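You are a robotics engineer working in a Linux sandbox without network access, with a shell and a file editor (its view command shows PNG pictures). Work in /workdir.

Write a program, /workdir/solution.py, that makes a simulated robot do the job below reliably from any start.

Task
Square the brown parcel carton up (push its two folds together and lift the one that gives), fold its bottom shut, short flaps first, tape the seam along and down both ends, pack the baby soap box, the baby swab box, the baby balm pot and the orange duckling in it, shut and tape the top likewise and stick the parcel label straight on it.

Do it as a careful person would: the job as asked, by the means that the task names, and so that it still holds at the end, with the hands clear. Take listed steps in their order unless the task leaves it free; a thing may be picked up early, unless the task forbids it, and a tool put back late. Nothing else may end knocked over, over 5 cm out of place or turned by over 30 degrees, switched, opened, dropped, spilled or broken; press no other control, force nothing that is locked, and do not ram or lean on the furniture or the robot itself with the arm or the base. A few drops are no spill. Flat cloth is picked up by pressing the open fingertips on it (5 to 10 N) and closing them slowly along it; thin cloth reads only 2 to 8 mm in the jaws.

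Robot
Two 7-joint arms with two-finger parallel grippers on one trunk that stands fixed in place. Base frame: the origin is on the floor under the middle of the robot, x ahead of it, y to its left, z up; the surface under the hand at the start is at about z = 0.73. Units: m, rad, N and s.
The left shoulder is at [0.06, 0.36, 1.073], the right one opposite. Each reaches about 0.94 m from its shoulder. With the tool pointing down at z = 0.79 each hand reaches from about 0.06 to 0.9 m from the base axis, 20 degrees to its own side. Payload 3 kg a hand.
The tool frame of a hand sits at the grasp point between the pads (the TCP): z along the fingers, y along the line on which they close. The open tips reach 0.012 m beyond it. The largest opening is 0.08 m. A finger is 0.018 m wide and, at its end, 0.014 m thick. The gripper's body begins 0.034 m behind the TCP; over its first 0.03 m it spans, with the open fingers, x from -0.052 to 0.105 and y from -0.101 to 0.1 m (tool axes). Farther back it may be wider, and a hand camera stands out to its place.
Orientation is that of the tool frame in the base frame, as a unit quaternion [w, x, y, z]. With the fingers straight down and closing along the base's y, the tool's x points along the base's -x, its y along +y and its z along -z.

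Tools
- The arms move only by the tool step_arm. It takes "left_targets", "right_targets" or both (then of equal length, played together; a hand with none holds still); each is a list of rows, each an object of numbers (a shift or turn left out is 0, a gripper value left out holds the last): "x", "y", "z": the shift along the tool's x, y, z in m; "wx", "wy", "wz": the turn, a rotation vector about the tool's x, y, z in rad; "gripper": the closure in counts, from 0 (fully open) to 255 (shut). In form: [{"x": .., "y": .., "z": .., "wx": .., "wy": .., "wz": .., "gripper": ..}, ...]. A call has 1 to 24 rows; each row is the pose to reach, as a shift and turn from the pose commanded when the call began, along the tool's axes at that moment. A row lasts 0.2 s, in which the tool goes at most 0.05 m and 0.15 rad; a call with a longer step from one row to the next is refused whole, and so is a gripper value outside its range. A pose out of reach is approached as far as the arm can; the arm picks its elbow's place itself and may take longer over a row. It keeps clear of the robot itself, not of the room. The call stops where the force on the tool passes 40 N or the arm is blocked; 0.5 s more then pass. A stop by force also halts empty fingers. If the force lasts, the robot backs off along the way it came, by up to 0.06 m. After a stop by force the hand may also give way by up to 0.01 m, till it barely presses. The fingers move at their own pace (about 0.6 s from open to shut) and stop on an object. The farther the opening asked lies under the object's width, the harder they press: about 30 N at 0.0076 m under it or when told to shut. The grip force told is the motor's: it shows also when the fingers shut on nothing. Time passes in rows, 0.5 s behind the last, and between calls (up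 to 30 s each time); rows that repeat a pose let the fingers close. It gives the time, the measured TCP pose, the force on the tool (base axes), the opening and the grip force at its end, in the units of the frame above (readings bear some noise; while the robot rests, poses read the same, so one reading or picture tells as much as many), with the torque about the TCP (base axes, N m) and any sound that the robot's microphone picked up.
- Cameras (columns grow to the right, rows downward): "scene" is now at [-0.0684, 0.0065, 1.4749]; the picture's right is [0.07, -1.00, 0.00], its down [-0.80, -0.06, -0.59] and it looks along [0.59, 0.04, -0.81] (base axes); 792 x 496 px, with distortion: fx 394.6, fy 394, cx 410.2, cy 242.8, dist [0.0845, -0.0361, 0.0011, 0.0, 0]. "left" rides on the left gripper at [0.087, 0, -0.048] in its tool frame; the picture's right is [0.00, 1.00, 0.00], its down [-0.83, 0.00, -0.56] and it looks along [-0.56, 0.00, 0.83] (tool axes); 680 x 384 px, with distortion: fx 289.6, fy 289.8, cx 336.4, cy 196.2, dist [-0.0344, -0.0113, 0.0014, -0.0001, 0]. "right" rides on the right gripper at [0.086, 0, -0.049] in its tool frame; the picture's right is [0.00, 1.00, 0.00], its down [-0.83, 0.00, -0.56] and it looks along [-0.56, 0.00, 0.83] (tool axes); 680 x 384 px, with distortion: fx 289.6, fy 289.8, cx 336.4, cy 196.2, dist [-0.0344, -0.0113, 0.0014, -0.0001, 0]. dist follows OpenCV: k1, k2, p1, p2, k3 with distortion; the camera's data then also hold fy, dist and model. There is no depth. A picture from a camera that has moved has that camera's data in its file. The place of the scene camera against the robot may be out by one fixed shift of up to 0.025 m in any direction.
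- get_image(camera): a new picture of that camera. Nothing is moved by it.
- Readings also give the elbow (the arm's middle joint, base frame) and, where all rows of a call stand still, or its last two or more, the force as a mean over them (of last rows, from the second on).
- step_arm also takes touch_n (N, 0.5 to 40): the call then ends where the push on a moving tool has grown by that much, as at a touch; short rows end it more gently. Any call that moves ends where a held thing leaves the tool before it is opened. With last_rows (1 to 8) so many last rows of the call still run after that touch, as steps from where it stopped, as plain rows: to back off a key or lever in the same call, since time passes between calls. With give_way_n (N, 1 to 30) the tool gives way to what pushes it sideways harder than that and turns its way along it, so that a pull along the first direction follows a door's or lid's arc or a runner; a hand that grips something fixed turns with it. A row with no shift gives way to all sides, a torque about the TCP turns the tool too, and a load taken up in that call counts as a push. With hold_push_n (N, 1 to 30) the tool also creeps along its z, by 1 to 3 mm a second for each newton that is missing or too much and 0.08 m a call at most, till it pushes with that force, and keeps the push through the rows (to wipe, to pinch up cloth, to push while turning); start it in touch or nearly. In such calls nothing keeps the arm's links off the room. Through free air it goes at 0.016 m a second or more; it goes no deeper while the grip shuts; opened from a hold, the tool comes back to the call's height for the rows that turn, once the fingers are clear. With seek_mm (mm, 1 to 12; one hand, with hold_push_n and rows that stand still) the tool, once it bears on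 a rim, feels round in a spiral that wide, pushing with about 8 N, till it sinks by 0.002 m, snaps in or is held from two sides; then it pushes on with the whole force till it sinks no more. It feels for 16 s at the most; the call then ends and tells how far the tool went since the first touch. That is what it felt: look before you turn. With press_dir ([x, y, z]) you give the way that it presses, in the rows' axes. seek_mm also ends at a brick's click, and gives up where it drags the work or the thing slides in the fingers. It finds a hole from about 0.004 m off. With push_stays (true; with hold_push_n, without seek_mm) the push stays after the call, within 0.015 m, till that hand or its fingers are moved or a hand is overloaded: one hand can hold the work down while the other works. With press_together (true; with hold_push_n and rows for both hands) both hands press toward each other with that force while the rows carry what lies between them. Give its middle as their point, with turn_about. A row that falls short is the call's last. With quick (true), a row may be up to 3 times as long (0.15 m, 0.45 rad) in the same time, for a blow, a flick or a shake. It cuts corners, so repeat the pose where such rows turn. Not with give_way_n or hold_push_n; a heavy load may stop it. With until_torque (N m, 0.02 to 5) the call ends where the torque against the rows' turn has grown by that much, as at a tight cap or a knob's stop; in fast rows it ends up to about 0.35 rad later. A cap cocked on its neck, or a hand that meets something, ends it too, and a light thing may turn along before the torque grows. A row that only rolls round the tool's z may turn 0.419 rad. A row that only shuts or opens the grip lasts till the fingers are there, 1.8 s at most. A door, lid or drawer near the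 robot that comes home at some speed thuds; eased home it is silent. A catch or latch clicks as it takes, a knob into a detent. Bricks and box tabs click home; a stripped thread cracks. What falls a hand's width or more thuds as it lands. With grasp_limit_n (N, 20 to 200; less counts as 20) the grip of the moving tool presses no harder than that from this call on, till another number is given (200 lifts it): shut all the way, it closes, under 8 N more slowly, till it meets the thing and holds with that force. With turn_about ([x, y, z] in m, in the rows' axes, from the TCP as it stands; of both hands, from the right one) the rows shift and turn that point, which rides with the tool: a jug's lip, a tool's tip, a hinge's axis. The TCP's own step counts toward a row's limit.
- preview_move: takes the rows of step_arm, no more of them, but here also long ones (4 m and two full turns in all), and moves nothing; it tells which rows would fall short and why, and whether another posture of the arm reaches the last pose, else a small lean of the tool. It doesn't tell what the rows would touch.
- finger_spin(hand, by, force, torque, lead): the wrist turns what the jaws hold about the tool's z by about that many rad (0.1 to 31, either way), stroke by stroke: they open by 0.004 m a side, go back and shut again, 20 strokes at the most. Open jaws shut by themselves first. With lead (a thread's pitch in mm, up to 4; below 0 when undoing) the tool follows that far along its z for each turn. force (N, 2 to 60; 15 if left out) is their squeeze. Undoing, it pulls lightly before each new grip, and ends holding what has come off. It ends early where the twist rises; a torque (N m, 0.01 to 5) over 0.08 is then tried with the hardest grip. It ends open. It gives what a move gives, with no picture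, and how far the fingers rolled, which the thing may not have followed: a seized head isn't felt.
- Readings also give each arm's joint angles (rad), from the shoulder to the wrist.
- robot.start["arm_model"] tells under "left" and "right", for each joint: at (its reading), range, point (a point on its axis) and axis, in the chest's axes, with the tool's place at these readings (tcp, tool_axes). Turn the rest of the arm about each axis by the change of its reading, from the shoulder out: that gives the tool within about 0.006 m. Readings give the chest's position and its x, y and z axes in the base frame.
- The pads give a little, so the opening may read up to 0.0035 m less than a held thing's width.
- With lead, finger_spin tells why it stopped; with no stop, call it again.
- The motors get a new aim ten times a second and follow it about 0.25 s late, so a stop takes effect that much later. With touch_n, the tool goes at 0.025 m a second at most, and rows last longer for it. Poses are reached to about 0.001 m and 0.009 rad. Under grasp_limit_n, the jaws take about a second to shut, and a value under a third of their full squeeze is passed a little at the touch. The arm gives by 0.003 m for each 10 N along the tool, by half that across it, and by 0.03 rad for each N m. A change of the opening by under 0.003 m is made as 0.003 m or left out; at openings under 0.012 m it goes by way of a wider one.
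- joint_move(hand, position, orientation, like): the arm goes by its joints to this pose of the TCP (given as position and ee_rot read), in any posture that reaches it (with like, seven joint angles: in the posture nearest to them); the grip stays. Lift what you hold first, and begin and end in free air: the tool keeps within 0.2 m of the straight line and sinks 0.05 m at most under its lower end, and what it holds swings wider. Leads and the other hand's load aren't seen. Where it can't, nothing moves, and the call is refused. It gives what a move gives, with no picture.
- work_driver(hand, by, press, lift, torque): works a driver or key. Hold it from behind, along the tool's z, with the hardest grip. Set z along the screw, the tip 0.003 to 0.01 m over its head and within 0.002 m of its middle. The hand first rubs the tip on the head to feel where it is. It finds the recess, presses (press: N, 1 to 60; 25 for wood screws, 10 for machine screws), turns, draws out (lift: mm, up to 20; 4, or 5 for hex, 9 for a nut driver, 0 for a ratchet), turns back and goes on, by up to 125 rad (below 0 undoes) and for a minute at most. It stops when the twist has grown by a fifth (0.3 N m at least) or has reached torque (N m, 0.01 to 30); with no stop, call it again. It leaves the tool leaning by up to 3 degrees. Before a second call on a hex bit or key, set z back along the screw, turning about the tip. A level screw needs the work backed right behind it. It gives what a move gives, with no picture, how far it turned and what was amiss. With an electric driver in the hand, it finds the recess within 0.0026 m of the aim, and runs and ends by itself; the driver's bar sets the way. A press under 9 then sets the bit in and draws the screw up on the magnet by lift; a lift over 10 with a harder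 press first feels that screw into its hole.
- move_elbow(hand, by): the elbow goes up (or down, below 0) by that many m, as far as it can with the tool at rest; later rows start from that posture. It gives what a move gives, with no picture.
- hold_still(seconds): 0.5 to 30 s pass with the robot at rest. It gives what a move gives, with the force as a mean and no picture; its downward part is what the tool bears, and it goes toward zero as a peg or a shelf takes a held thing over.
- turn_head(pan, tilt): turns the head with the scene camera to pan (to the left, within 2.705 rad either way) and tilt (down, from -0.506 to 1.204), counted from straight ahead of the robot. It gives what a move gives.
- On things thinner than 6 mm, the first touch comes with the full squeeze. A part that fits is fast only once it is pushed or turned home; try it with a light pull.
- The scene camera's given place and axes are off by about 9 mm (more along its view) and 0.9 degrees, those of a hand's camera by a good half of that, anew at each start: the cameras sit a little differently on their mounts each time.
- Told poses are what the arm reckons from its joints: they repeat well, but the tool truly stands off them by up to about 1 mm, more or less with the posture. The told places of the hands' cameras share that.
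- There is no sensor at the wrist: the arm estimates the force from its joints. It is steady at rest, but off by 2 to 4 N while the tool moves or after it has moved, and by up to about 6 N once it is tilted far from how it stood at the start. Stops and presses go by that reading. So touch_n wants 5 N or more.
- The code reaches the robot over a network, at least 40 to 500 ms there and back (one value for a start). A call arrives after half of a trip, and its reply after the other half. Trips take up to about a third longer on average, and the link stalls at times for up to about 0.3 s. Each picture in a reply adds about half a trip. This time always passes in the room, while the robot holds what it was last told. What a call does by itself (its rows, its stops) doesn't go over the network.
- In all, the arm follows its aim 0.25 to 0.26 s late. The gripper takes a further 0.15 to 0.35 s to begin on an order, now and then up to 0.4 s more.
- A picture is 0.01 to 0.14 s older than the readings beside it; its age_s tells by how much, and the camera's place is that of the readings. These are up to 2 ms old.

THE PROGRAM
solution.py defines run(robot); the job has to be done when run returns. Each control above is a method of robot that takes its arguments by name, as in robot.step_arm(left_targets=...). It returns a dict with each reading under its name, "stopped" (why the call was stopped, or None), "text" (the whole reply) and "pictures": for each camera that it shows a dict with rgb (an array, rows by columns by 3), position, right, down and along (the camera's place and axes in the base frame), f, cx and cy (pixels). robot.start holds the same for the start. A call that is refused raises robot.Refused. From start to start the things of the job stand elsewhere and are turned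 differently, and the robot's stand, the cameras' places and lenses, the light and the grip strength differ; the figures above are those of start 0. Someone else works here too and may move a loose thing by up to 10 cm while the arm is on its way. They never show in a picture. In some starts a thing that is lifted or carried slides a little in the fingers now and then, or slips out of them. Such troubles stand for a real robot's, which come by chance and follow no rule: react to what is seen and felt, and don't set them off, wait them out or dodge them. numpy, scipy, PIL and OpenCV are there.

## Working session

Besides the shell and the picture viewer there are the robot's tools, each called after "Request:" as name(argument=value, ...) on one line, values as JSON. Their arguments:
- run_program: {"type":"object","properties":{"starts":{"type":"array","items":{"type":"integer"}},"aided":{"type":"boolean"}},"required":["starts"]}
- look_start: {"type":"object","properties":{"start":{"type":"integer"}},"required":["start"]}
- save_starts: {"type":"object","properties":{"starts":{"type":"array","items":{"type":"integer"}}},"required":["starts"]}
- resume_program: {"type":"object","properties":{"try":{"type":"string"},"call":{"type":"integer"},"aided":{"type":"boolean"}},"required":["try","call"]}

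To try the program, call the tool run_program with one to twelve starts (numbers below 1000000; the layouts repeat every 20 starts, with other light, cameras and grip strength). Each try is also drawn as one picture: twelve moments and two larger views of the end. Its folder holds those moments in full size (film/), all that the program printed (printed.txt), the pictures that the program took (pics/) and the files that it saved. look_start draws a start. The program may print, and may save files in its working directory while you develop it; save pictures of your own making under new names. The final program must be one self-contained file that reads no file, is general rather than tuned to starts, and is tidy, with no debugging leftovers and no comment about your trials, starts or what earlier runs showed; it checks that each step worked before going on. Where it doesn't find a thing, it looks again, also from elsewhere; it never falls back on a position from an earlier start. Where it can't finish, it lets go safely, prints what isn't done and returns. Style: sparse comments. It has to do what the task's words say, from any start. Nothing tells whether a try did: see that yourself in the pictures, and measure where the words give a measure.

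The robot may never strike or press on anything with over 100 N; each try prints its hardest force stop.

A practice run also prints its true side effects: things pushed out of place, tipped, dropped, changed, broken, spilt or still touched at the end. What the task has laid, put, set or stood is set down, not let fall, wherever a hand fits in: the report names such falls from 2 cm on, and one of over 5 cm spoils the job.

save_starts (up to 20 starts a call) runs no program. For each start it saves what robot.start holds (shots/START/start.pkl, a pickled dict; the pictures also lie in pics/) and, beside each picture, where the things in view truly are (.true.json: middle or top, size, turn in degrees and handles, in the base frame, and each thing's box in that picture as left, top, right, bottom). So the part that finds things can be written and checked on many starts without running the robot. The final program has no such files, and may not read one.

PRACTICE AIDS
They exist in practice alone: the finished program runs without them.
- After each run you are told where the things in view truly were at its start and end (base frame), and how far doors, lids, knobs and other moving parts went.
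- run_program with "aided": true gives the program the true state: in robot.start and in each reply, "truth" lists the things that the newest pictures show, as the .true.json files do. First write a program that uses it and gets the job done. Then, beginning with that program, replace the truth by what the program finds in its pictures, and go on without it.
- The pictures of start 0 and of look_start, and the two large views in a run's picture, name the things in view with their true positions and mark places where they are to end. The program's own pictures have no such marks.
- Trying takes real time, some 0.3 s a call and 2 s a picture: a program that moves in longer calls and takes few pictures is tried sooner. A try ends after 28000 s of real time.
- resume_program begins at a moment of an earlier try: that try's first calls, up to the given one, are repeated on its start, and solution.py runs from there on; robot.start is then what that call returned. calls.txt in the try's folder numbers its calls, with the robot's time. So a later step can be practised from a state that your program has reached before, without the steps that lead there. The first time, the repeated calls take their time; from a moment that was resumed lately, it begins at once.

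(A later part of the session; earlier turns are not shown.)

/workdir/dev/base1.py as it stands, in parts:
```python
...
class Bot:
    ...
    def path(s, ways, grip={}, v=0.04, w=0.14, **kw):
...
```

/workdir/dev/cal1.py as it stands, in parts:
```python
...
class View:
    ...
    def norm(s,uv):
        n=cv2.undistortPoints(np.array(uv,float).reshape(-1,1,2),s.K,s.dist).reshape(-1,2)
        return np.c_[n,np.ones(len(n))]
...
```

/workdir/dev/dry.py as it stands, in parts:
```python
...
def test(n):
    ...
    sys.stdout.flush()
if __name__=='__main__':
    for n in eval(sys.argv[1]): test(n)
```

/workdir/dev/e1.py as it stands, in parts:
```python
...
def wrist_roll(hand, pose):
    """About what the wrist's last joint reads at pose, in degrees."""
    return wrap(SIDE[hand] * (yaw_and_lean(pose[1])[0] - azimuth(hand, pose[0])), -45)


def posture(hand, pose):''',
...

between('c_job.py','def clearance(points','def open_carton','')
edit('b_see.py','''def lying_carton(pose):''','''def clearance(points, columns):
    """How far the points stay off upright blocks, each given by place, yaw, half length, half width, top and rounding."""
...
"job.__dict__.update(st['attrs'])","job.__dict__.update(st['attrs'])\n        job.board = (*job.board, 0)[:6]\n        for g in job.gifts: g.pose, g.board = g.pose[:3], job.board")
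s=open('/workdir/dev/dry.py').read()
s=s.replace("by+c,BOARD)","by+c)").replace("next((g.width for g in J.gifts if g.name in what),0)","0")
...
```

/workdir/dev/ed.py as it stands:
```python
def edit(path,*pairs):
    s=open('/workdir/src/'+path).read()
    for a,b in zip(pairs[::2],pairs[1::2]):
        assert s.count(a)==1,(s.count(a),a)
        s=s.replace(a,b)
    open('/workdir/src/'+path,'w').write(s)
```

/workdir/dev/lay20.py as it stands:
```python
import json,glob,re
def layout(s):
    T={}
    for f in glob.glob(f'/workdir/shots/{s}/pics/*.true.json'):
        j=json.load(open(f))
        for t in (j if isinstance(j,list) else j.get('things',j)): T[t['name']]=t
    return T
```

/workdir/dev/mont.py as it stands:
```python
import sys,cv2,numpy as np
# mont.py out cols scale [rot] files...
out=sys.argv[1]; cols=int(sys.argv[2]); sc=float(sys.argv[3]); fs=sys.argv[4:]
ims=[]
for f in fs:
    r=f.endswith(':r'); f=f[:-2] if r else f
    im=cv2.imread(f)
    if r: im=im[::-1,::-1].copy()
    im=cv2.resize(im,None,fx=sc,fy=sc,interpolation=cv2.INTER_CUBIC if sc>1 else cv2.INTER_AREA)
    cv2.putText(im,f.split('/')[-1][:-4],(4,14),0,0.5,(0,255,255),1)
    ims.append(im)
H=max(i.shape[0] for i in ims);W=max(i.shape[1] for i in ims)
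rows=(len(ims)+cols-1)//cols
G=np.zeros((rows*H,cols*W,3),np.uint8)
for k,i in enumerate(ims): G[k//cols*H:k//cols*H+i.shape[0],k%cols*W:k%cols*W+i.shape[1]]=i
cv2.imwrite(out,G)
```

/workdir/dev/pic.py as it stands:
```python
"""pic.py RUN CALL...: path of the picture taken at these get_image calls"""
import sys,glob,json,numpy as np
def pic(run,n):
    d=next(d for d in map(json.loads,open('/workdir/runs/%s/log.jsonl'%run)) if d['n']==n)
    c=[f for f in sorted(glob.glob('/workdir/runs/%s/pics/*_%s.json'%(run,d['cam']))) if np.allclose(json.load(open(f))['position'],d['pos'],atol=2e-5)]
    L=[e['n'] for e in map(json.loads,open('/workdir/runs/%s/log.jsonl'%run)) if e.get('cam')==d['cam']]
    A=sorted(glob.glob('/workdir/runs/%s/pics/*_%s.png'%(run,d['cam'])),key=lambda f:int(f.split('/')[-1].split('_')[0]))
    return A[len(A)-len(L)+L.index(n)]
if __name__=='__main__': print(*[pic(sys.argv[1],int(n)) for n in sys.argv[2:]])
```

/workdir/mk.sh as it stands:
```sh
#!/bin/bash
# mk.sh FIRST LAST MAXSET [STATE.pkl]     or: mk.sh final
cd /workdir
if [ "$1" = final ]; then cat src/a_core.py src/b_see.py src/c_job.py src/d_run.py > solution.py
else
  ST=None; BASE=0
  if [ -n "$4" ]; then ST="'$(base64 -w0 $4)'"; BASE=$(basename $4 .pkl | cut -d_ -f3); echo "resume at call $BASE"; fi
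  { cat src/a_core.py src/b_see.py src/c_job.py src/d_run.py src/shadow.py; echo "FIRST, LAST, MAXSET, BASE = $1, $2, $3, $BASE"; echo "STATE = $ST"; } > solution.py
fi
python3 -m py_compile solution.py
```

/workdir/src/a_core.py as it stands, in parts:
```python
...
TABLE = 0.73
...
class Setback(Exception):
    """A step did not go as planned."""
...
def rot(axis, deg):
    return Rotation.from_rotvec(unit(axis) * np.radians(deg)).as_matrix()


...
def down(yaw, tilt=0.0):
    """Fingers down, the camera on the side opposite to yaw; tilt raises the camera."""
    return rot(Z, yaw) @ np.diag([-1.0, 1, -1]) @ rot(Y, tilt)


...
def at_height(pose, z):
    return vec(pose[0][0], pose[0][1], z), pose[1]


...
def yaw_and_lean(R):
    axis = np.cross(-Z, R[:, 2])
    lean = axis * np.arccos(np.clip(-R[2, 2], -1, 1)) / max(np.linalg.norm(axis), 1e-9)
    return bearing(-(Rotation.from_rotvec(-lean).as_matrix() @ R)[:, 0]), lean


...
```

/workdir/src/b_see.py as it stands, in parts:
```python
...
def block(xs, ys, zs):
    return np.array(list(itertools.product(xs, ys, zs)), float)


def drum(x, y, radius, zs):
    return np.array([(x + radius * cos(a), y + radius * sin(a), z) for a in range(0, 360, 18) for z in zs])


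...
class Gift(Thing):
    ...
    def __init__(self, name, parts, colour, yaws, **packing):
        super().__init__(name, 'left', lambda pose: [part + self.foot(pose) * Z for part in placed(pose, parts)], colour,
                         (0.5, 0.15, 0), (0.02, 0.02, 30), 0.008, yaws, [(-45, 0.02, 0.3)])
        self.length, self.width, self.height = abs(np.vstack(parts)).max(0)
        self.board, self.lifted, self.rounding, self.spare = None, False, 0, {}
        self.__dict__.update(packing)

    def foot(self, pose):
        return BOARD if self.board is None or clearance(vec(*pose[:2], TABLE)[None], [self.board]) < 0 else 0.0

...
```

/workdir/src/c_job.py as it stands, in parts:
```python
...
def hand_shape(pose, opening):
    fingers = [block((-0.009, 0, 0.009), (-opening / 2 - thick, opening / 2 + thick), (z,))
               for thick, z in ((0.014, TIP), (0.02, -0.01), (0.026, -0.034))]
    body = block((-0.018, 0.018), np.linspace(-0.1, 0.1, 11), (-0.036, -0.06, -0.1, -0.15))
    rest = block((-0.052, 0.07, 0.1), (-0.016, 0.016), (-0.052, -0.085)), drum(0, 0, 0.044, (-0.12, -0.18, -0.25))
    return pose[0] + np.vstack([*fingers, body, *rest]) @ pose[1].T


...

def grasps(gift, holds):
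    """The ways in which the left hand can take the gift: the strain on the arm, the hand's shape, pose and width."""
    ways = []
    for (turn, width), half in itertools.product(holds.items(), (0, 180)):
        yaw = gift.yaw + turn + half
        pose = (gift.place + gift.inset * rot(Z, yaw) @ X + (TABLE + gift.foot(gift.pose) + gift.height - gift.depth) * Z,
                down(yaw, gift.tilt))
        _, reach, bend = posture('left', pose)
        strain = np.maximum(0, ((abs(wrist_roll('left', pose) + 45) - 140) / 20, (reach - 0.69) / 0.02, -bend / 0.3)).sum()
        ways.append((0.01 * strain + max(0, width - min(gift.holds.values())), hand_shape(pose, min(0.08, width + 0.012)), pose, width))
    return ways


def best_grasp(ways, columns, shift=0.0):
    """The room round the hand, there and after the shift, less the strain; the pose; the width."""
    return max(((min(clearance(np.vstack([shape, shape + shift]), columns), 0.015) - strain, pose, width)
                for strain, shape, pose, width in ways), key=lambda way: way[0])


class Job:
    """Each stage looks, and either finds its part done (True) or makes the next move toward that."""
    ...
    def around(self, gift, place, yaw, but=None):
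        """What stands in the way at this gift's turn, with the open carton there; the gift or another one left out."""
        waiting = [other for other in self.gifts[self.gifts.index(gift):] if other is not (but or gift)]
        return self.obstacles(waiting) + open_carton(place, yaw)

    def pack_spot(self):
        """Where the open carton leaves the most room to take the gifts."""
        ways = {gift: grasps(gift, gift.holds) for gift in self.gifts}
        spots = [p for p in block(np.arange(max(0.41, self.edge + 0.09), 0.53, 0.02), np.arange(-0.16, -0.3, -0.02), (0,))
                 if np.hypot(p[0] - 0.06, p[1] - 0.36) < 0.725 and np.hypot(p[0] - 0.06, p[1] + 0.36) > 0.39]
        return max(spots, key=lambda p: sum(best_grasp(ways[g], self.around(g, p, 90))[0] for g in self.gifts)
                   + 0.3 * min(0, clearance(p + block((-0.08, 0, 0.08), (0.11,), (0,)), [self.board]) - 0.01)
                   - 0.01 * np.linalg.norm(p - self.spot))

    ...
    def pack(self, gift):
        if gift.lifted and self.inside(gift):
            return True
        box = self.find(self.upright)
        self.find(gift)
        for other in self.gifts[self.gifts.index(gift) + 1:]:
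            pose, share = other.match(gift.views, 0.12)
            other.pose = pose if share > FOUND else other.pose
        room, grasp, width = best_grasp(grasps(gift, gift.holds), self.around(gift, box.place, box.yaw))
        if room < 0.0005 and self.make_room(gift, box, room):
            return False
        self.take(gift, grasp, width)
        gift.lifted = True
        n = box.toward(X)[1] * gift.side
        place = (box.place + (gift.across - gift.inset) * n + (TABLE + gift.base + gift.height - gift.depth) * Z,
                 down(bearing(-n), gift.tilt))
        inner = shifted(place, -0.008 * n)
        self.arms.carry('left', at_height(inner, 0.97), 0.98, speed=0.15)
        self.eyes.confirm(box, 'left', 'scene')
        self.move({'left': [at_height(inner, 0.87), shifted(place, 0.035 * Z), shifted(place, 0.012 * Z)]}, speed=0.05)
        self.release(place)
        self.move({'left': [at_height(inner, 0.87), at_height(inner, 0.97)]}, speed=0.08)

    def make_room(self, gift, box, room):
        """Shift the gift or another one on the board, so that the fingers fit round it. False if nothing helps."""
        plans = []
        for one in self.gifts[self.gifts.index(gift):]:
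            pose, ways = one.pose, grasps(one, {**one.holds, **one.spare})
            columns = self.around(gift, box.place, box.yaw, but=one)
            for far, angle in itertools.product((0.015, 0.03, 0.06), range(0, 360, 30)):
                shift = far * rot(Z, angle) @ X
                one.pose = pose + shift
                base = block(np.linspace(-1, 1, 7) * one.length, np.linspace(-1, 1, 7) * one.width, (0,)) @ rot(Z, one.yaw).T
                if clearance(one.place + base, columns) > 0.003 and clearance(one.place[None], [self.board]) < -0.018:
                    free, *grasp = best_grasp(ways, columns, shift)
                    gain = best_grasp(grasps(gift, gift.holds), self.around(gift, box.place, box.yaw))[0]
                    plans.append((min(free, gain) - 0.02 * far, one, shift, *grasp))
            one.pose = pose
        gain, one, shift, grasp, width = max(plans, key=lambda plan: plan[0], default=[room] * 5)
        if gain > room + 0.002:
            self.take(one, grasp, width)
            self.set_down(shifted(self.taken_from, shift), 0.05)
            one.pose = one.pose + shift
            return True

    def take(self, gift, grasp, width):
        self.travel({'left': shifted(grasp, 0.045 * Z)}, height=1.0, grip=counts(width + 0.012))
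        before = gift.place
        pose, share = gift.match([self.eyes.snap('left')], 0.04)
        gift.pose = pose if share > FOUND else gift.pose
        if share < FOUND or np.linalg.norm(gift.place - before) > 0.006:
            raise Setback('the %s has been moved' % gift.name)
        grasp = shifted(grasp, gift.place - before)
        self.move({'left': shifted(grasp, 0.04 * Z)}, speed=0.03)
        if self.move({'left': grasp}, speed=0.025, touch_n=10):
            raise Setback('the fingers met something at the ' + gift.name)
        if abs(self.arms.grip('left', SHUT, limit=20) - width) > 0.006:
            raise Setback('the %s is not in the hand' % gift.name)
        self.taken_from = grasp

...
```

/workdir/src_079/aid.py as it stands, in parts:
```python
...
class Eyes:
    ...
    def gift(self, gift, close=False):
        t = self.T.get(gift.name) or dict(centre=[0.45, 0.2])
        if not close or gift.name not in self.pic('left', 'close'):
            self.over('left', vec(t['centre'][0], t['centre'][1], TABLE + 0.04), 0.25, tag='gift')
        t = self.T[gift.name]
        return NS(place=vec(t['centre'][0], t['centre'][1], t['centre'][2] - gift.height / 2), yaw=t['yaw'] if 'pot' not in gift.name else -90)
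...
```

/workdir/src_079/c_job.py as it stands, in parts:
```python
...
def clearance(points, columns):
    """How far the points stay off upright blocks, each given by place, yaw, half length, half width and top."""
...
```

View /tmp/m.png

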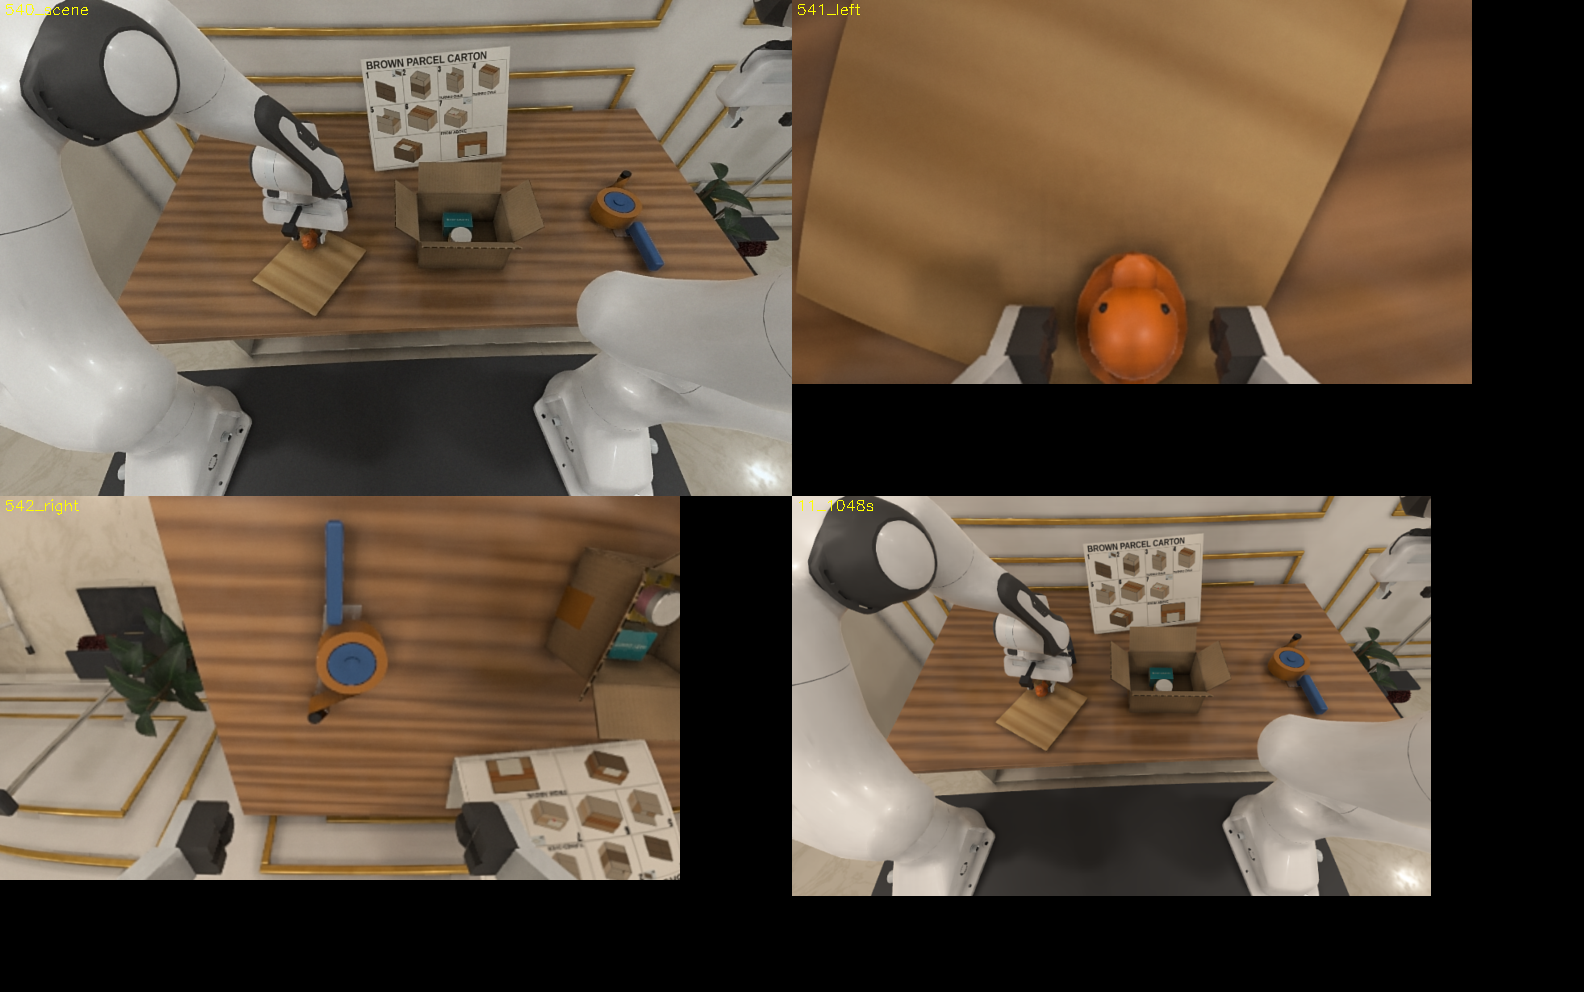

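```bash
cd /workdir; python3 - <<'E'
exec(open('dev/lay20.py').read())
T=layout(5)
for k in ('parcel label','label feeder'): print({a:b for a,b in T[k].items() if a!='box'})
import json
L=[json.loads(l) for l in open('/workdir/runs/083_start45/log.jsonl')]
for l in L:
    if 'parcel label' in l['T']: print(l['n'],l['T']['parcel label'],l['T'].get('label feeder'))
E
python3 dev/mont.py /tmp/m.png 3 0.9 $(python3 dev/pic.py 079_start45 16 18 20 22 24 26 2>/dev/null); python3 - <<'E'
import json
L=[json.loads(l) for l in open('/workdir/runs/079_start45/log.jsonl')]
print([(l['n'],l['cam']) for l in L[:45] if l['m']=='get_image'])
E
```

```text
{'name': 'parcel label', 'centre': [0.613, 0.176, 0.805], 'size': [0.076, 0.114, 0.0], 'yaw': -76.0, 'tilt': 0, 'foot_top_z': [0.804, 0.806]}
{'name': 'label feeder', 'centre': [0.638, 0.182, 0.767], 'size': [0.12, 0.118, 0.075], 'yaw': -76.0, 'tilt': 0, 'foot_top_z': [0.73, 0.805]}
417 {'centre': [0.613, 0.176, 0.805], 'yaw': -76.0, 'tilt': 0} None
418 {'centre': [0.613, 0.176, 0.805], 'yaw': -76.0, 'tilt': 0} None
419 {'centre': [0.613, 0.176, 0.805], 'yaw': -76.0, 'tilt': 0} None
420 {'centre': [0.613, 0.176, 0.805], 'yaw': -76.0, 'tilt': 0} None
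421 {'centre': [0.613, 0.176, 0.805], 'yaw': -76.0, 'tilt': 0} None
422 {'centre': [0.613, 0.176, 0.805], 'yaw': -76.0, 'tilt': 0} None
423 {'centre': [0.613, 0.176, 0.805], 'yaw': -76.0, 'tilt': 0} None
424 {'centre': [0.613, 0.176, 0.805], 'yaw': -76.0, 'tilt': 0} {'centre': [0.638, 0.182, 0.767], 'yaw': -76.0, 'tilt': 0}
425 {'centre': [0.613, 0.176, 0.805], 'yaw': -76.0, 'tilt': 0} {'centre': [0.638, 0.182, 0.767], 'yaw': -76.0, 'tilt': 0}
426 {'centre': [0.613, 0.176, 0.805], 'yaw': -76.0, 'tilt': 0} {'centre': [0.638, 0.182, 0.767], 'yaw': -76.0, 'tilt': 0}
427 {'centre': [0.613, 0.176, 0.805], 'yaw': -76.0, 'tilt': 0} {'centre': [0.638, 0.182, 0.767], 'yaw': -76.0, 'tilt': 0}
428 {'centre': [0.613, 0.176, 0.805], 'yaw': -76.0, 'tilt': 0} {'centre': [0.638, 0.182, 0.767], 'yaw': -76.0, 'tilt': 0}
429 {'centre': [0.613, 0.176, 0.805], 'yaw': -76.0, 'tilt': 0} {'centre': [0.638, 0.182, 0.767], 'yaw': -76.0, 'tilt': 0}
430 {'centre': [0.613, 0.176, 0.805], 'yaw': -76.0, 'tilt': 0} {'centre': [0.638, 0.182, 0.767], 'yaw': -76.0, 'tilt': 0}
431 {'centre': [0.613, 0.176, 0.805], 'yaw': -76.0, 'tilt': 0} {'centre': [0.638, 0.182, 0.767], 'yaw': -76.0, 'tilt': 0}
432 {'centre': [0.613, 0.176, 0.806], 'yaw': -76.0, 'tilt': 0} {'centre': [0.638, 0.182, 0.767], 'yaw': -76.0, 'tilt': 0}
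433 {'centre': [0.613, 0.176, 0.806], 'yaw': -76.0, 'tilt': 0} {'centre': [0.638, 0.182, 0.767], 'yaw': -76.0, 'tilt': 0}
434 {'centre': [0.613, 0.176, 0.805], 'yaw': -76.0, 'tilt': 0} {'centre': [0.638, 0.182, 0.767], 'yaw': -76.0, 'tilt': 0}
435 {'centre': [0.613, 0.176, 0.805], 'yaw': -76.0, 'tilt': 0} None
436 {'centre': [0.613, 0.176, 0.805], 'yaw': -76.0, 'tilt': 0} None
437 {'centre': [0.613, 0.176, 0.805], 'yaw': -76.0, 'tilt': 0} None
438 {'centre': [0.613, 0.176, 0.805], 'yaw': -76.0, 'tilt': 0} None
439 {'centre': [0.613, 0.176, 0.805], 'yaw': -76.0, 'tilt': 0} None
440 {'centre': [0.613, 0.176, 0.805], 'yaw': -76.0, 'tilt': 0} None
441 {'centre': [0.613, 0.176, 0.805], 'yaw': -76.0, 'tilt': 0} {'centre': [0.638, 0.182, 0.767], 'yaw': -76.0, 'tilt': 0}
442 {'centre': [0.613, 0.176, 0.805], 'yaw': -76.0, 'tilt': 0} {'centre': [0.638, 0.182, 0.767], 'yaw': -76.0, 'tilt': 0}
443 {'centre': [0.613, 0.176, 0.805], 'yaw': -76.0, 'tilt': 0} {'centre': [0.638, 0.182, 0.767], 'yaw': -76.0, 'tilt': 0}
444 {'centre': [0.613, 0.176, 0.805], 'yaw': -76.0, 'tilt': 0} {'centre': [0.638, 0.182, 0.767], 'yaw': -76.0, 'tilt': 0}
445 {'centre': [0.613, 0.176, 0.805], 'yaw': -76.0, 'tilt': 0} {'centre': [0.638, 0.182, 0.767], 'yaw': -76.0, 'tilt': 0}
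446 {'centre': [0.613, 0.176, 0.805], 'yaw': -76.0, 'tilt': 0} {'centre': [0.638, 0.182, 0.767], 'yaw': -76.0, 'tilt': 0}
447 {'centre': [0.613, 0.176, 0.805], 'yaw': -76.0, 'tilt': 0} {'centre': [0.638, 0.182, 0.767], 'yaw': -76.0, 'tilt': 0}
448 {'centre': [0.613, 0.176, 0.805], 'yaw': -76.0, 'tilt': 0} {'centre': [0.638, 0.182, 0.767], 'yaw': -76.0, 'tilt': 0}
449 {'centre': [0.613, 0.176, 0.805], 'yaw': -76.0, 'tilt': 0} {'centre': [0.638, 0.182, 0.767], 'yaw': -76.0, 'tilt': 0}
450 {'centre': [0.613, 0.176, 0.805], 'yaw': -76.0, 'tilt': 0} {'centre': [0.638, 0.182, 0.767], 'yaw': -76.0, 'tilt': 0}
451 {'centre': [0.613, 0.176, 0.805], 'yaw': -76.0, 'tilt': 0} {'centre': [0.638, 0.182, 0.767], 'yaw': -76.0, 'tilt': 0}
452 {'centre': [0.613, 0.176, 0.805], 'yaw': -76.0, 'tilt': 0} None
453 {'centre': [0.613, 0.176, 0.805], 'yaw': -76.0, 'tilt': 0} None
454 {'centre': [0.613, 0.176, 0.805], 'yaw': -76.0, 'tilt': 0} None
455 {'centre': [0.613, 0.176, 0.805], 'yaw': -76.0, 'tilt': 0} None
456 {'centre': [0.613, 0.176, 0.805], 'yaw': -76.0, 'tilt': 0} None
457 {'centre': [0.613, 0.176, 0.805], 'yaw': -76.0, 'tilt': 0} None
458 {'centre': [0.613, 0.176, 0.805], 'yaw': -76.0, 'tilt': 0} {'centre': [0.638, 0.182, 0.767], 'yaw': -76.0, 'tilt': 0}
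459 {'centre': [0.613, 0.176, 0.805], 'yaw': -76.0, 'tilt': 0} {'centre': [0.638, 0.182, 0.767], 'yaw': -76.0, 'tilt': 0}
460 {'centre': [0.613, 0.176, 0.805], 'yaw': -76.0, 'tilt': 0} {'centre': [0.638, 0.182, 0.767], 'yaw': -76.0, 'tilt': 0}
461 {'centre': [0.613, 0.176, 0.805], 'yaw': -76.0, 'tilt': 0} {'centre': [0.638, 0.182, 0.767], 'yaw': -76.0, 'tilt': 0}
462 {'centre': [0.613, 0.176, 0.805], 'yaw': -76.0, 'tilt': 0} {'centre': [0.638, 0.182, 0.767], 'yaw': -76.0, 'tilt': 0}
463 {'centre': [0.613, 0.176, 0.805], 'yaw': -76.0, 'tilt': 0} {'centre': [0.638, 0.182, 0.767], 'yaw': -76.0, 'tilt': 0}
464 {'centre': [0.613, 0.176, 0.805], 'yaw': -76.0, 'tilt': 0} {'centre': [0.638, 0.182, 0.767], 'yaw': -76.0, 'tilt': 0}
465 {'centre': [0.613, 0.176, 0.805], 'yaw': -76.0, 'tilt': 0} {'centre': [0.638, 0.182, 0.767], 'yaw': -76.0, 'tilt': 0}
466 {'centre': [0.613, 0.176, 0.805], 'yaw': -76.0, 'tilt': 0} {'centre': [0.638, 0.182, 0.767], 'yaw': -76.0, 'tilt': 0}
467 {'centre': [0.613, 0.176, 0.805], 'yaw': -76.0, 'tilt': 0} {'centre': [0.638, 0.182, 0.767], 'yaw': -76.0, 'tilt': 0}
468 {'centre': [0.613, 0.176, 0.805], 'yaw': -76.0, 'tilt': 0} {'centre': [0.638, 0.182, 0.767], 'yaw': -76.0, 'tilt': 0}
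469 {'centre': [0.613, 0.176, 0.805], 'yaw': -76.0, 'tilt': 0} None
470 {'centre': [0.613, 0.176, 0.805], 'yaw': -76.0, 'tilt': 0} None
471 {'centre': [0.613, 0.176, 0.805], 'yaw': -76.0, 'tilt': 0} None
472 {'centre': [0.613, 0.176, 0.805], 'yaw': -76.0, 'tilt': 0} None
473 {'centre': [0.613, 0.176, 0.805], 'yaw': -76.0, 'tilt': 0} None
474 {'centre': [0.613, 0.176, 0.805], 'yaw': -76.0, 'tilt': 0} None
475 {'centre': [0.613, 0.176, 0.805], 'yaw': -76.0, 'tilt': 0} {'centre': [0.638, 0.182, 0.767], 'yaw': -76.0, 'tilt': 0}
476 {'centre': [0.613, 0.176, 0.805], 'yaw': -76.0, 'tilt': 0} {'centre': [0.638, 0.182, 0.767], 'yaw': -76.0, 'tilt': 0}
477 {'centre': [0.613, 0.176, 0.805], 'yaw': -76.0, 'tilt': 0} {'centre': [0.638, 0.182, 0.767], 'yaw': -76.0, 'tilt': 0}
478 {'centre': [0.613, 0.176, 0.805], 'yaw': -76.0, 'tilt': 0} {'centre': [0.638, 0.182, 0.767], 'yaw': -76.0, 'tilt': 0}
479 {'centre': [0.613, 0.176, 0.805], 'yaw': -76.0, 'tilt': 0} {'centre': [0.638, 0.182, 0.767], 'yaw': -76.0, 'tilt': 0}
480 {'centre': [0.613, 0.176, 0.805], 'yaw': -76.0, 'tilt': 0} {'centre': [0.638, 0.182, 0.767], 'yaw': -76.0, 'tilt': 0}
481 {'centre': [0.613, 0.176, 0.805], 'yaw': -76.0, 'tilt': 0} {'centre': [0.638, 0.182, 0.767], 'yaw': -76.0, 'tilt': 0}
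482 {'centre': [0.613, 0.176, 0.805], 'yaw': -76.0, 'tilt': 0} {'centre': [0.638, 0.182, 0.767], 'yaw': -76.0, 'tilt': 0}
483 {'centre': [0.613, 0.176, 0.805], 'yaw': -76.0, 'tilt': 0} {'centre': [0.638, 0.182, 0.767], 'yaw': -76.0, 'tilt': 0}
484 {'centre': [0.613, 0.176, 0.805], 'yaw': -76.0, 'tilt': 0} {'centre': [0.638, 0.182, 0.767], 'yaw': -76.0, 'tilt': 0}
485 {'centre': [0.613, 0.176, 0.805], 'yaw': -76.0, 'tilt': 0} {'centre': [0.638, 0.182, 0.767], 'yaw': -76.0, 'tilt': 0}
486 {'centre': [0.613, 0.176, 0.805], 'yaw': -76.0, 'tilt': 0} {'centre': [0.638, 0.182, 0.767], 'yaw': -76.0, 'tilt': 0}
[(4, 'scene'), (6, 'right'), (8, 'right'), (10, 'right'), (12, 'right'), (14, 'right'), (16, 'right'), (19, 'left'), (21, 'left'), (23, 'left'), (25, 'left'), (27, 'left'), (29, 'left'), (33, 'right'), (37, 'right'), (38, 'scene')]Traceback (most recent call last):
  File "/workdir/dev/mont.py", line 12, in <module>
    H=max(i.shape[0] for i in ims);W=max(i.shape[1] for i in ims)
ValueError: max() iterable argument is empty
```

```bash
cd /workdir; python3 - <<'E'
import sys; sys.path.insert(0,'dev')
from ed import edit
edit('c_job.py',
"""    body = block((-0.018, 0.018), np.linspace(-0.1, 0.1, 11), (-0.036, -0.06, -0.1, -0.15))
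    rest = block((-0.052, 0.07, 0.1), (-0.016, 0.016), (-0.052, -0.085)), drum(0, 0, 0.044, (-0.12, -0.18, -0.25))
    return pose[0] + np.vstack([*fingers, body, *rest]) @ pose[1].T
""","""    body = block((-0.019, 0.019), np.linspace(-0.1, 0.1, 15), (-0.035, -0.05, -0.07, -0.1, -0.15))
    bracket = block((-0.054, 0.07, 0.1), np.linspace(-0.02, 0.02, 5), (-0.05, -0.06, -0.07, -0.085))
    return pose[0] + np.vstack([*fingers, body, bracket, drum(0, 0, 0.044, (-0.12, -0.18, -0.25))]) @ pose[1].T
""",
'''def grasps(gift, holds):
    """The ways in which the left hand can take the gift: the strain on the arm, the hand's shape, pose and width."""
    ways = []
    for (turn, width), half in itertools.product(holds.items(), (0, 180)):
        yaw = gift.yaw + turn + half
        pose = (gift.place + gift.inset * rot(Z, yaw) @ X + (TABLE + gift.foot(gift.pose) + gift.height - gift.depth) * Z,
                down(yaw, gift.tilt))
        _, reach, bend = posture('left', pose)
        strain = np.maximum(0, ((abs(wrist_roll('left', pose) + 45) - 140) / 20, (reach - 0.69) / 0.02, -bend / 0.3)).sum()
''','''def grasps(gift, to_pack=True):
    """The ways in which the left hand can take the gift: the strain on the arm, the hand's shape, pose and width."""
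    ways = []
    holds, tilts = (gift.holds, [gift.tilt]) if to_pack else ({**gift.holds, **gift.spare}, [0, gift.tilt])
    for (turn, width), half, tilt in itertools.product(holds.items(), (0, 180), tilts):
        yaw = gift.yaw + turn + half
        pose = (gift.place + gift.inset * rot(Z, yaw) @ X + (TABLE + gift.foot(gift.pose) + gift.height - gift.depth) * Z,
                down(yaw, tilt))
        _, reach, bend = posture('left', pose)
        strain = np.maximum(0, ((abs(wrist_roll('left', pose) + 45) - 140) / 20, (reach - 0.69) / 0.02, -bend / 0.3)).sum()
        strain += 3 * sum(np.linalg.norm(p - pose[0]) < 0.006 and np.linalg.norm(R - pose[1]) < 0.2 for p, R in gift.blocked)
''',
"ways = {gift: grasps(gift, gift.holds) for gift in self.gifts}","ways = {gift: grasps(gift) for gift in self.gifts}",
"room, grasp, width = best_grasp(grasps(gift, gift.holds), self","room, grasp, width = best_grasp(grasps(gift), self",
"if room < 0.0005 and","if room < 0.002 and",
"grasps(one, {**one.holds, **one.spare})","grasps(one, to_pack=False)",
"gain = best_grasp(grasps(gift, gift.holds), self","gain = best_grasp(grasps(gift), self",
"""            raise Setback('the fingers met something at the ' + gift.name)""","""            gift.blocked.append(grasp)
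            raise Setback('the hand met something at the ' + gift.name)""")
edit('b_see.py',"self.board, self.lifted, self.rounding, self.spare = None, False, 0, {}","self.board, self.lifted, self.rounding, self.spare, self.blocked = None, False, 0, {}, []")
E
(python3 dev/dry.py 'range(0,10)' pack > /tmp/d1.txt &  python3 dev/dry.py 'range(10,20)' pack > /tmp/d2.txt; wait); cat /tmp/d1.txt /tmp/d2.txt | cut -c1-170 | sed 's/ spot.*pack/ pack/'
```

```text
LAYOUT 0 edge 0.236 pack [ 0.45 -0.16]
     7 take l feeder 0.003 629 [0.46, 0.29, 0.77]
   make_room baby swab box -0.0068 None []
LAYOUT 1 edge 0.236 pack [ 0.45 -0.24]
LAYOUT 2 edge 0.386 pack [ 0.496 -0.16 ]
LAYOUT 3 edge 0.236 pack [ 0.45 -0.16]
     7 take l lim 0.101 621 [0.33, 0.26, 1.0] [0.5, -0.9, 0.1, 3.0, -0.5, 1.0, -1.4]
     7 take l err 0.046 621 [0.33, 0.26, 0.93] [0.4, -0.6, 0.1, 3.0, -0.7, 0.7, -1.2]
     7 pack l lim 0.031 592 [0.33, 0.26, 0.82] [0.2, -0.1, 0.2, 3.0, -1.4, 0.5, -0.5]
     7 pack l err 0.043 592 [0.33, 0.26, 0.93] [0.5, -0.6, 0.1, 3.0, -0.7, 0.7, -1.2]
LAYOUT 4 edge 0.336 pack [ 0.466 -0.16 ]
LAYOUT 5 edge 0.236 pack [ 0.45 -0.18]
     10 take l feeder 0.006 629 [0.48, 0.21, 0.76]
LAYOUT 6 edge 0.336 pack [ 0.466 -0.16 ]
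LAYOUT 7 edge 0.286 pack [ 0.45 -0.16]
LAYOUT 8 edge 0.286 pack [ 0.45 -0.24]
   make_room baby swab box -0.0062 True [('baby swab box', array([ 0.  , -0.03,  0.  ]))]
LAYOUT 9 edge 0.236 pack [ 0.45 -0.16]
LAYOUT 10 edge 0.386 pack [ 0.476 -0.2  ]
LAYOUT 11 edge 0.236 pack [ 0.45 -0.2 ]
     10 take l feeder 0.006 629 [0.48, 0.19, 0.76]
LAYOUT 12 edge 0.286 pack [ 0.45 -0.16]
LAYOUT 13 edge 0.236 pack [ 0.45 -0.16]
LAYOUT 14 edge 0.336 pack [ 0.466 -0.16 ]
LAYOUT 15 edge 0.336 pack [ 0.426 -0.2  ]
LAYOUT 16 edge 0.286 pack [ 0.45 -0.16]
LAYOUT 17 edge 0.336 pack [ 0.466 -0.16 ]
LAYOUT 18 edge 0.236 pack [ 0.45 -0.16]
LAYOUT 19 edge 0.286 pack [ 0.45 -0.16]
```

```bash
cd /workdir; python3 - <<'E'
import sys; sys.path.insert(0,'dev')
from ed import edit
edit('c_job.py',
"""        _, reach, bend = posture('left', pose)
        strain = np.maximum(0, ((abs(wrist_roll('left', pose) + 45) - 140) / 20, (reach - 0.69) / 0.02, -bend / 0.3)).sum()
""","""        (_, reach, bend), nearest = posture('left', pose), posture('left', at_height(pose, 0.92))[1]
        roll = abs(wrist_roll('left', pose) + 45)
        strain = np.maximum(0, ((roll - 140) / 20, (reach - 0.69) / 0.02, (0.25 - nearest) / 0.03, -bend / 0.3)).sum()
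""")
E
cat > /tmp/q.py <<'E'
import sys
sys.argv=['x','[]','pack']
exec(open('/workdir/dev/dry.py').read().replace("if __name__=='__main__':","if 0:"))
tk=Job.take
def take(self,gift,grasp,w):
    box=self.upright
    cols=self.around(gift,box.place,box.yaw)
    if 'pot' not in gift.name:
     print(gift.name,gift.pose.round(3),'chosen yaw %.0f'%yaw_and_lean(grasp[1])[0])
     for strain,shape,pose,width in grasps(gift):
        print('  w',width,'yaw %.0f'%yaw_and_lean(pose[1])[0],'strain %.4f'%strain,'roll %.0f'%wrist_roll('left',pose),np.round(posture('left',pose)[1:],2),round(posture('left',at_height(pose,.92))[1],2),np.round([clearance(shape,[c]) for c in cols],3))
    return tk(self,gift,grasp,w)
Job.take=take
for n in (3,): test(n)
E
python3 /tmp/q.py | head -12; python3 /tmp/q.py | tail -5
```

```text
baby soap box [ 0.328  0.264 49.   ] chosen yaw 49
  w 0.052 yaw 49 strain 0.0000 roll 68 [0.27 0.36] 0.26 [0.145 0.124 0.039 0.01  0.004 0.201 0.256]
  w 0.052 yaw -131 strain 0.0305 roll -111 [ 0.21 -0.22] 0.18 [0.172 0.149 0.067 0.012 0.075 0.133 0.185]
  w 0.055 yaw 39 strain 0.0030 roll 58 [0.28 0.44] 0.27 [0.145 0.123 0.029 0.006 0.003 0.189 0.244]
  w 0.055 yaw -141 strain 0.0456 roll -121 [ 0.2  -0.39] 0.16 [0.181 0.161 0.075 0.014 0.069 0.14  0.184]
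  w 0.055 yaw 59 strain 0.0056 roll 78 [0.26 0.25] 0.24 [0.149 0.126 0.028 0.01  0.004 0.211 0.257]
  w 0.055 yaw -121 strain 0.0216 roll -101 [ 0.23 -0.05] 0.2 [0.164 0.141 0.059 0.009 0.074 0.135 0.189]
baby swab box [ 0.462  0.301 59.   ] chosen yaw -31
  w 0.074 yaw 149 strain 0.0387 roll -203 [ 0.27 -0.66] 0.23 [0.105 0.092 0.023 0.011 0.22  0.275]
  w 0.074 yaw -31 strain 0.0000 roll -22 [0.44 0.91] 0.44 [0.043 0.028 0.027 0.074 0.164 0.219]
orange duckling [   0.39     0.352 -105.   ] chosen yaw 75
  w 0.04 yaw -105 strain 0.0074 roll -104 [ 0.26 -0.08] 0.24 [0.121 0.099 0.221 0.272]
  w 0.044 yaw -135 strain 0.0405 roll -134 [ 0.24 -0.5 ] 0.19 [0.134 0.111 0.224 0.279]
  w 0.044 yaw 45 strain 0.0040 roll 46 [0.33 0.5 ] 0.32 [0.114 0.1   0.281 0.336]
  w 0.044 yaw -75 strain 0.0040 roll -74 [0.3  0.28] 0.29 [0.114 0.104 0.221 0.272]
  w 0.044 yaw 105 strain 0.0197 roll 106 [ 0.26 -0.12] 0.23 [0.157 0.152 0.281 0.336]
LAYOUT 3 edge 0.236 spot [ 0.46 -0.16] tape_spot [ 0.472 -0.168] flip_spot [ 0.48 -0.16] pack [ 0.45 -0.16]
```

```bash
cd /workdir; ./mk.sh 10 10 3 runs/079_start45/state_10_416.pkl
```

```text
resume at call 416
```

Request:
resume_program(try="079_start45", call=416, aided=true)

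```text
start 45: the program ran to its end; ended at 974 s after 31 calls; force stops 0; side effects: none; picture: runs/084_start45/film.png
truly, at the start (base frame, m): brown parcel carton middle [0.363, -0.131, 0.732], turned 0.0 degrees; baby soap box middle [0.385, 0.268, 0.754], turned -38.0 degrees; brown parcel carton inside top [0.363, -0.18, 0.808], turned 0.0 degrees; baby swab box middle [0.43, 0.137, 0.759], turned -28.0 degrees; baby balm pot middle [0.339, 0.194, 0.758], turned -122.0 degrees; orange duckling middle [0.476, 0.212, 0.761], turned 168.0 degrees; parcel label middle [0.613, 0.176, 0.805], turned -76.0 degrees; label feeder middle [0.638, 0.182, 0.767], turned -76.0 degrees; brown parcel carton back bottom flap middle [0.513, -0.225, 0.741], turned to 0.0 degrees (shut 90.0, open 0.0); blue tape gun middle [0.435, -0.472, 0.759], turned -11.0 degrees; gift board middle [0.409, 0.203, 0.734], turned -122.0 degrees; brown parcel carton back wall middle [0.513, -0.131, 0.741], turned to 178.0 degrees (shut 90.0, open 0.0); parcel leaflet middle [0.872, -0.144, 0.863], turned -83.0 degrees; brown parcel carton front bottom flap middle [0.363, -0.224, 0.732], turned to 0.0 degrees (shut 90.0, open 0.0); brown parcel carton right top flap middle [0.544, -0.041, 0.734], turned to -0.0 degrees (shut 90.0, open 0.0); brown parcel carton back top flap middle [0.513, -0.037, 0.741], turned to 0.0 degrees (shut 90.0, open 0.0)
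truly, at the end (base frame, m): brown parcel carton middle [0.54, -0.171, 0.787], turned -93.0 degrees; baby soap box middle [0.433, -0.169, 0.75], turned -6.0 degrees; baby swab box middle [0.508, -0.172, 0.758], turned -93.0 degrees; baby balm pot middle [0.438, -0.17, 0.786], turned -125.0 degrees; orange duckling middle [0.503, -0.172, 0.802], turned -33.0 degrees; parcel label middle [0.613, 0.176, 0.805], turned -76.0 degrees; brown parcel carton back top flap middle [0.36, -0.168, 0.871], turned to -43.8 degrees (shut 90.0, open 0.0); brown parcel carton front top flap middle [0.567, -0.173, 0.871], turned to -43.7 degrees (shut 90.0, open 0.0); brown parcel carton left top flap middle [0.469, -0.037, 0.867], turned to -43.6 degrees (shut 90.0, open 0.0); brown parcel carton right top flap middle [0.458, -0.304, 0.867], turned to -44.0 degrees (shut 90.0, open 0.0); brown parcel carton back wall middle [0.387, -0.17, 0.787], turned to 92.6 degrees (shut 90.0, open 0.0); brown parcel carton left wall middle [0.469, -0.064, 0.787], turned to 87.4 degrees (shut 90.0, open 0.0); brown parcel carton right wall middle [0.458, -0.277, 0.787], turned to 87.4 degrees (shut 90.0, open 0.0); brown parcel carton left bottom flap middle [0.469, -0.102, 0.735], turned to 89.7 degrees (shut 90.0, open 0.0); brown parcel carton back bottom flap middle [0.425, -0.172, 0.732], turned to 90.1 degrees (shut 90.0, open 0.0); brown parcel carton front bottom flap middle [0.502, -0.169, 0.732], turned to 90.1 degrees (shut 90.0, open 0.0)
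truly, parts that move: brown parcel carton back bottom flap turns from 90 (shut) to 0 (open) degrees: 0 at the start, 0 to 90.1 on the way, 90.1 at the end; brown parcel carton back wall turns from 90 (shut) to 0 (open) degrees: 178 at the start, 92.6 to 178 on the way, 92.6 at the end; brown parcel carton front bottom flap turns from 90 (shut) to 0 (open) degrees: 0 at the start, 0 to 90.1 on the way, 90.1 at the end; brown parcel carton right top flap turns from 90 (shut) to 0 (open) degrees: -0 at the start, -44 to -0 on the way, -44 at the end; brown parcel carton back top flap turns from 90 (shut) to 0 (open) degrees: 0 at the start, -43.8 to 0 on the way, -43.8 at the end; brown parcel carton front top flap turns from 90 (shut) to 0 (open) degrees: -43.7 at the start, -43.7 to -43.7 on the way, -43.7 at the end; brown parcel carton left top flap turns from 90 (shut) to 0 (open) degrees: -43.6 at the start, -43.6 to -43.6 on the way, -43.6 at the end; brown parcel carton left wall turns from 90 (shut) to 0 (open) degrees: 87.4 at the start, 87.4 to 87.4 on the way, 87.4 at the end
done 10 call 447 t=973
```

```bash
cd /workdir; ls runs/079_start49/state* runs/079_start55/state*; python3 dev/sl.py '084_*' | head
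```

```text
runs/079_start49/state_0_0.pkl
runs/079_start49/state_1_30.pkl
runs/079_start49/state_1_45.pkl
runs/079_start49/state_2_110.pkl
runs/079_start49/state_2_142.pkl
runs/079_start49/state_2_51.pkl
runs/079_start49/state_2_67.pkl
runs/079_start49/state_2_90.pkl
runs/079_start49/state_3_149.pkl
runs/079_start49/state_3_159.pkl
runs/079_start49/state_3_187.pkl
runs/079_start49/state_4_193.pkl
runs/079_start49/state_4_203.pkl
runs/079_start49/state_4_252.pkl
runs/079_start49/state_5_259.pkl
runs/079_start49/state_5_269.pkl
runs/079_start49/state_5_283.pkl
runs/079_start49/state_5_305.pkl
runs/079_start49/state_6_309.pkl
runs/079_start49/state_6_318.pkl
runs/079_start49/state_6_336.pkl
runs/079_start49/state_6_351.pkl
runs/079_start49/state_7_359.pkl
runs/079_start49/state_7_375.pkl
runs/079_start55/state_0_0.pkl
runs/079_start55/state_1_30.pkl
runs/079_start55/state_1_45.pkl
runs/079_start55/state_2_130.pkl
runs/079_start55/state_2_51.pkl
runs/079_start55/state_2_67.pkl
runs/079_start55/state_2_92.pkl
084_start45; balm slid [-11, 0, 26] @442 release:1370
```

```bash
cd /workdir; ./mk.sh 7 10 4 runs/079_start49/state_7_375.pkl
```

```text
resume at call 375
```

Request:
resume_program(try="079_start49", call=375, aided=true)

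```text
start 49: the program ran to its end; ended at 1084 s after 163 calls; force stops 1, the hardest at 40 N; side effects: none; picture: runs/085_start49/film.png
truly, at the start (base frame, m): brown parcel carton middle [0.401, -0.064, 0.732], turned -32.0 degrees; baby soap box middle [0.336, 0.271, 0.754], turned 4.0 degrees; brown parcel carton inside top [0.375, -0.106, 0.808], turned -32.0 degrees; baby swab box middle [0.457, 0.202, 0.759], turned 14.0 degrees; baby balm pot middle [0.351, 0.184, 0.758], turned -80.0 degrees; orange duckling middle [0.442, 0.288, 0.761], turned -150.0 degrees; parcel label middle [0.589, 0.231, 0.805], turned -87.0 degrees; label feeder middle [0.615, 0.233, 0.767], turned -87.0 degrees; gift board middle [0.398, 0.237, 0.734], turned -80.0 degrees; parcel leaflet middle [0.85, -0.068, 0.863], turned -81.0 degrees; brown parcel carton back wall middle [0.529, -0.142, 0.741], turned to 178.0 degrees (shut 90.0, open 0.0); brown parcel carton back top flap middle [0.578, -0.062, 0.741], turned to 0.0 degrees (shut 90.0, open 0.0); brown parcel carton back bottom flap middle [0.48, -0.222, 0.741], turned to 0.0 degrees (shut 90.0, open 0.0); brown parcel carton left top flap middle [0.422, 0.029, 0.738], turned to 0.0 degrees (shut 90.0, open 0.0); brown parcel carton front top flap middle [0.45, 0.016, 0.732], turned to 0.0 degrees (shut 90.0, open 0.0); blue tape gun middle [0.447, -0.416, 0.759], turned 10.0 degrees
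truly, at the end (base frame, m): brown parcel carton middle [0.54, -0.161, 0.79], turned -91.0 degrees; baby soap box middle [0.436, -0.16, 0.75], turned -1.0 degrees; baby swab box middle [0.509, -0.162, 0.76], turned -91.0 degrees; baby balm pot middle [0.438, -0.161, 0.786], turned -79.0 degrees; orange duckling middle [0.504, -0.163, 0.804], turned 14.0 degrees; parcel label middle [0.589, 0.231, 0.805], turned -87.0 degrees; brown parcel carton front top flap middle [0.566, -0.161, 0.873], turned to -44.9 degrees (shut 90.0, open 0.0); brown parcel carton back top flap middle [0.36, -0.16, 0.871], turned to -43.0 degrees (shut 90.0, open 0.0); brown parcel carton left top flap middle [0.465, -0.027, 0.867], turned to -44.5 degrees (shut 90.0, open 0.0); brown parcel carton right top flap middle [0.46, -0.294, 0.867], turned to -44.6 degrees (shut 90.0, open 0.0); brown parcel carton back wall middle [0.387, -0.16, 0.787], turned to 91.4 degrees (shut 90.0, open 0.0); brown parcel carton left wall middle [0.466, -0.054, 0.789], turned to 88.6 degrees (shut 90.0, open 0.0); brown parcel carton right wall middle [0.461, -0.267, 0.789], turned to 88.6 degrees (shut 90.0, open 0.0); brown parcel carton front bottom flap middle [0.503, -0.16, 0.733], turned to 90.0 degrees (shut 90.0, open 0.0); brown parcel carton left bottom flap middle [0.467, -0.092, 0.737], turned to 89.7 degrees (shut 90.0, open 0.0); brown parcel carton back bottom flap middle [0.426, -0.161, 0.732], turned to 89.2 degrees (shut 90.0, open 0.0)
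truly, parts that move: brown parcel carton back wall turns from 90 (shut) to 0 (open) degrees: 178 at the start, 45 to 178 on the way, 91.4 at the end; brown parcel carton back top flap turns from 90 (shut) to 0 (open) degrees: 0 at the start, -79.2 to 2.9 on the way, -43 at the end; brown parcel carton back bottom flap turns from 90 (shut) to 0 (open) degrees: 0 at the start, -24.5 to 90.3 on the way, 89.2 at the end; brown parcel carton left top flap turns from 90 (shut) to 0 (open) degrees: 0 at the start, -81.9 to 0 on the way, -44.5 at the end; brown parcel carton front top flap turns from 90 (shut) to 0 (open) degrees: 0 at the start, -83 to 2.7 on the way, -44.9 at the end; brown parcel carton front bottom flap turns from 90 (shut) to 0 (open) degrees: 0 at the start, -0.6 to 90.3 on the way, 90 at the end; brown parcel carton left bottom flap turns from 90 (shut) to 0 (open) degrees: 0 at the start, 0 to 114.6 on the way, 89.7 at the end; brown parcel carton left wall turns from 90 (shut) to 0 (open) degrees: 2 at the start, 2 to 135 on the way, 88.6 at the end
done 10 call 538 t=1084
```

```bash
cd /workdir; ./mk.sh 2 2 3 runs/079_start55/state_2_67.pkl
```

```text
resume at call 67
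```

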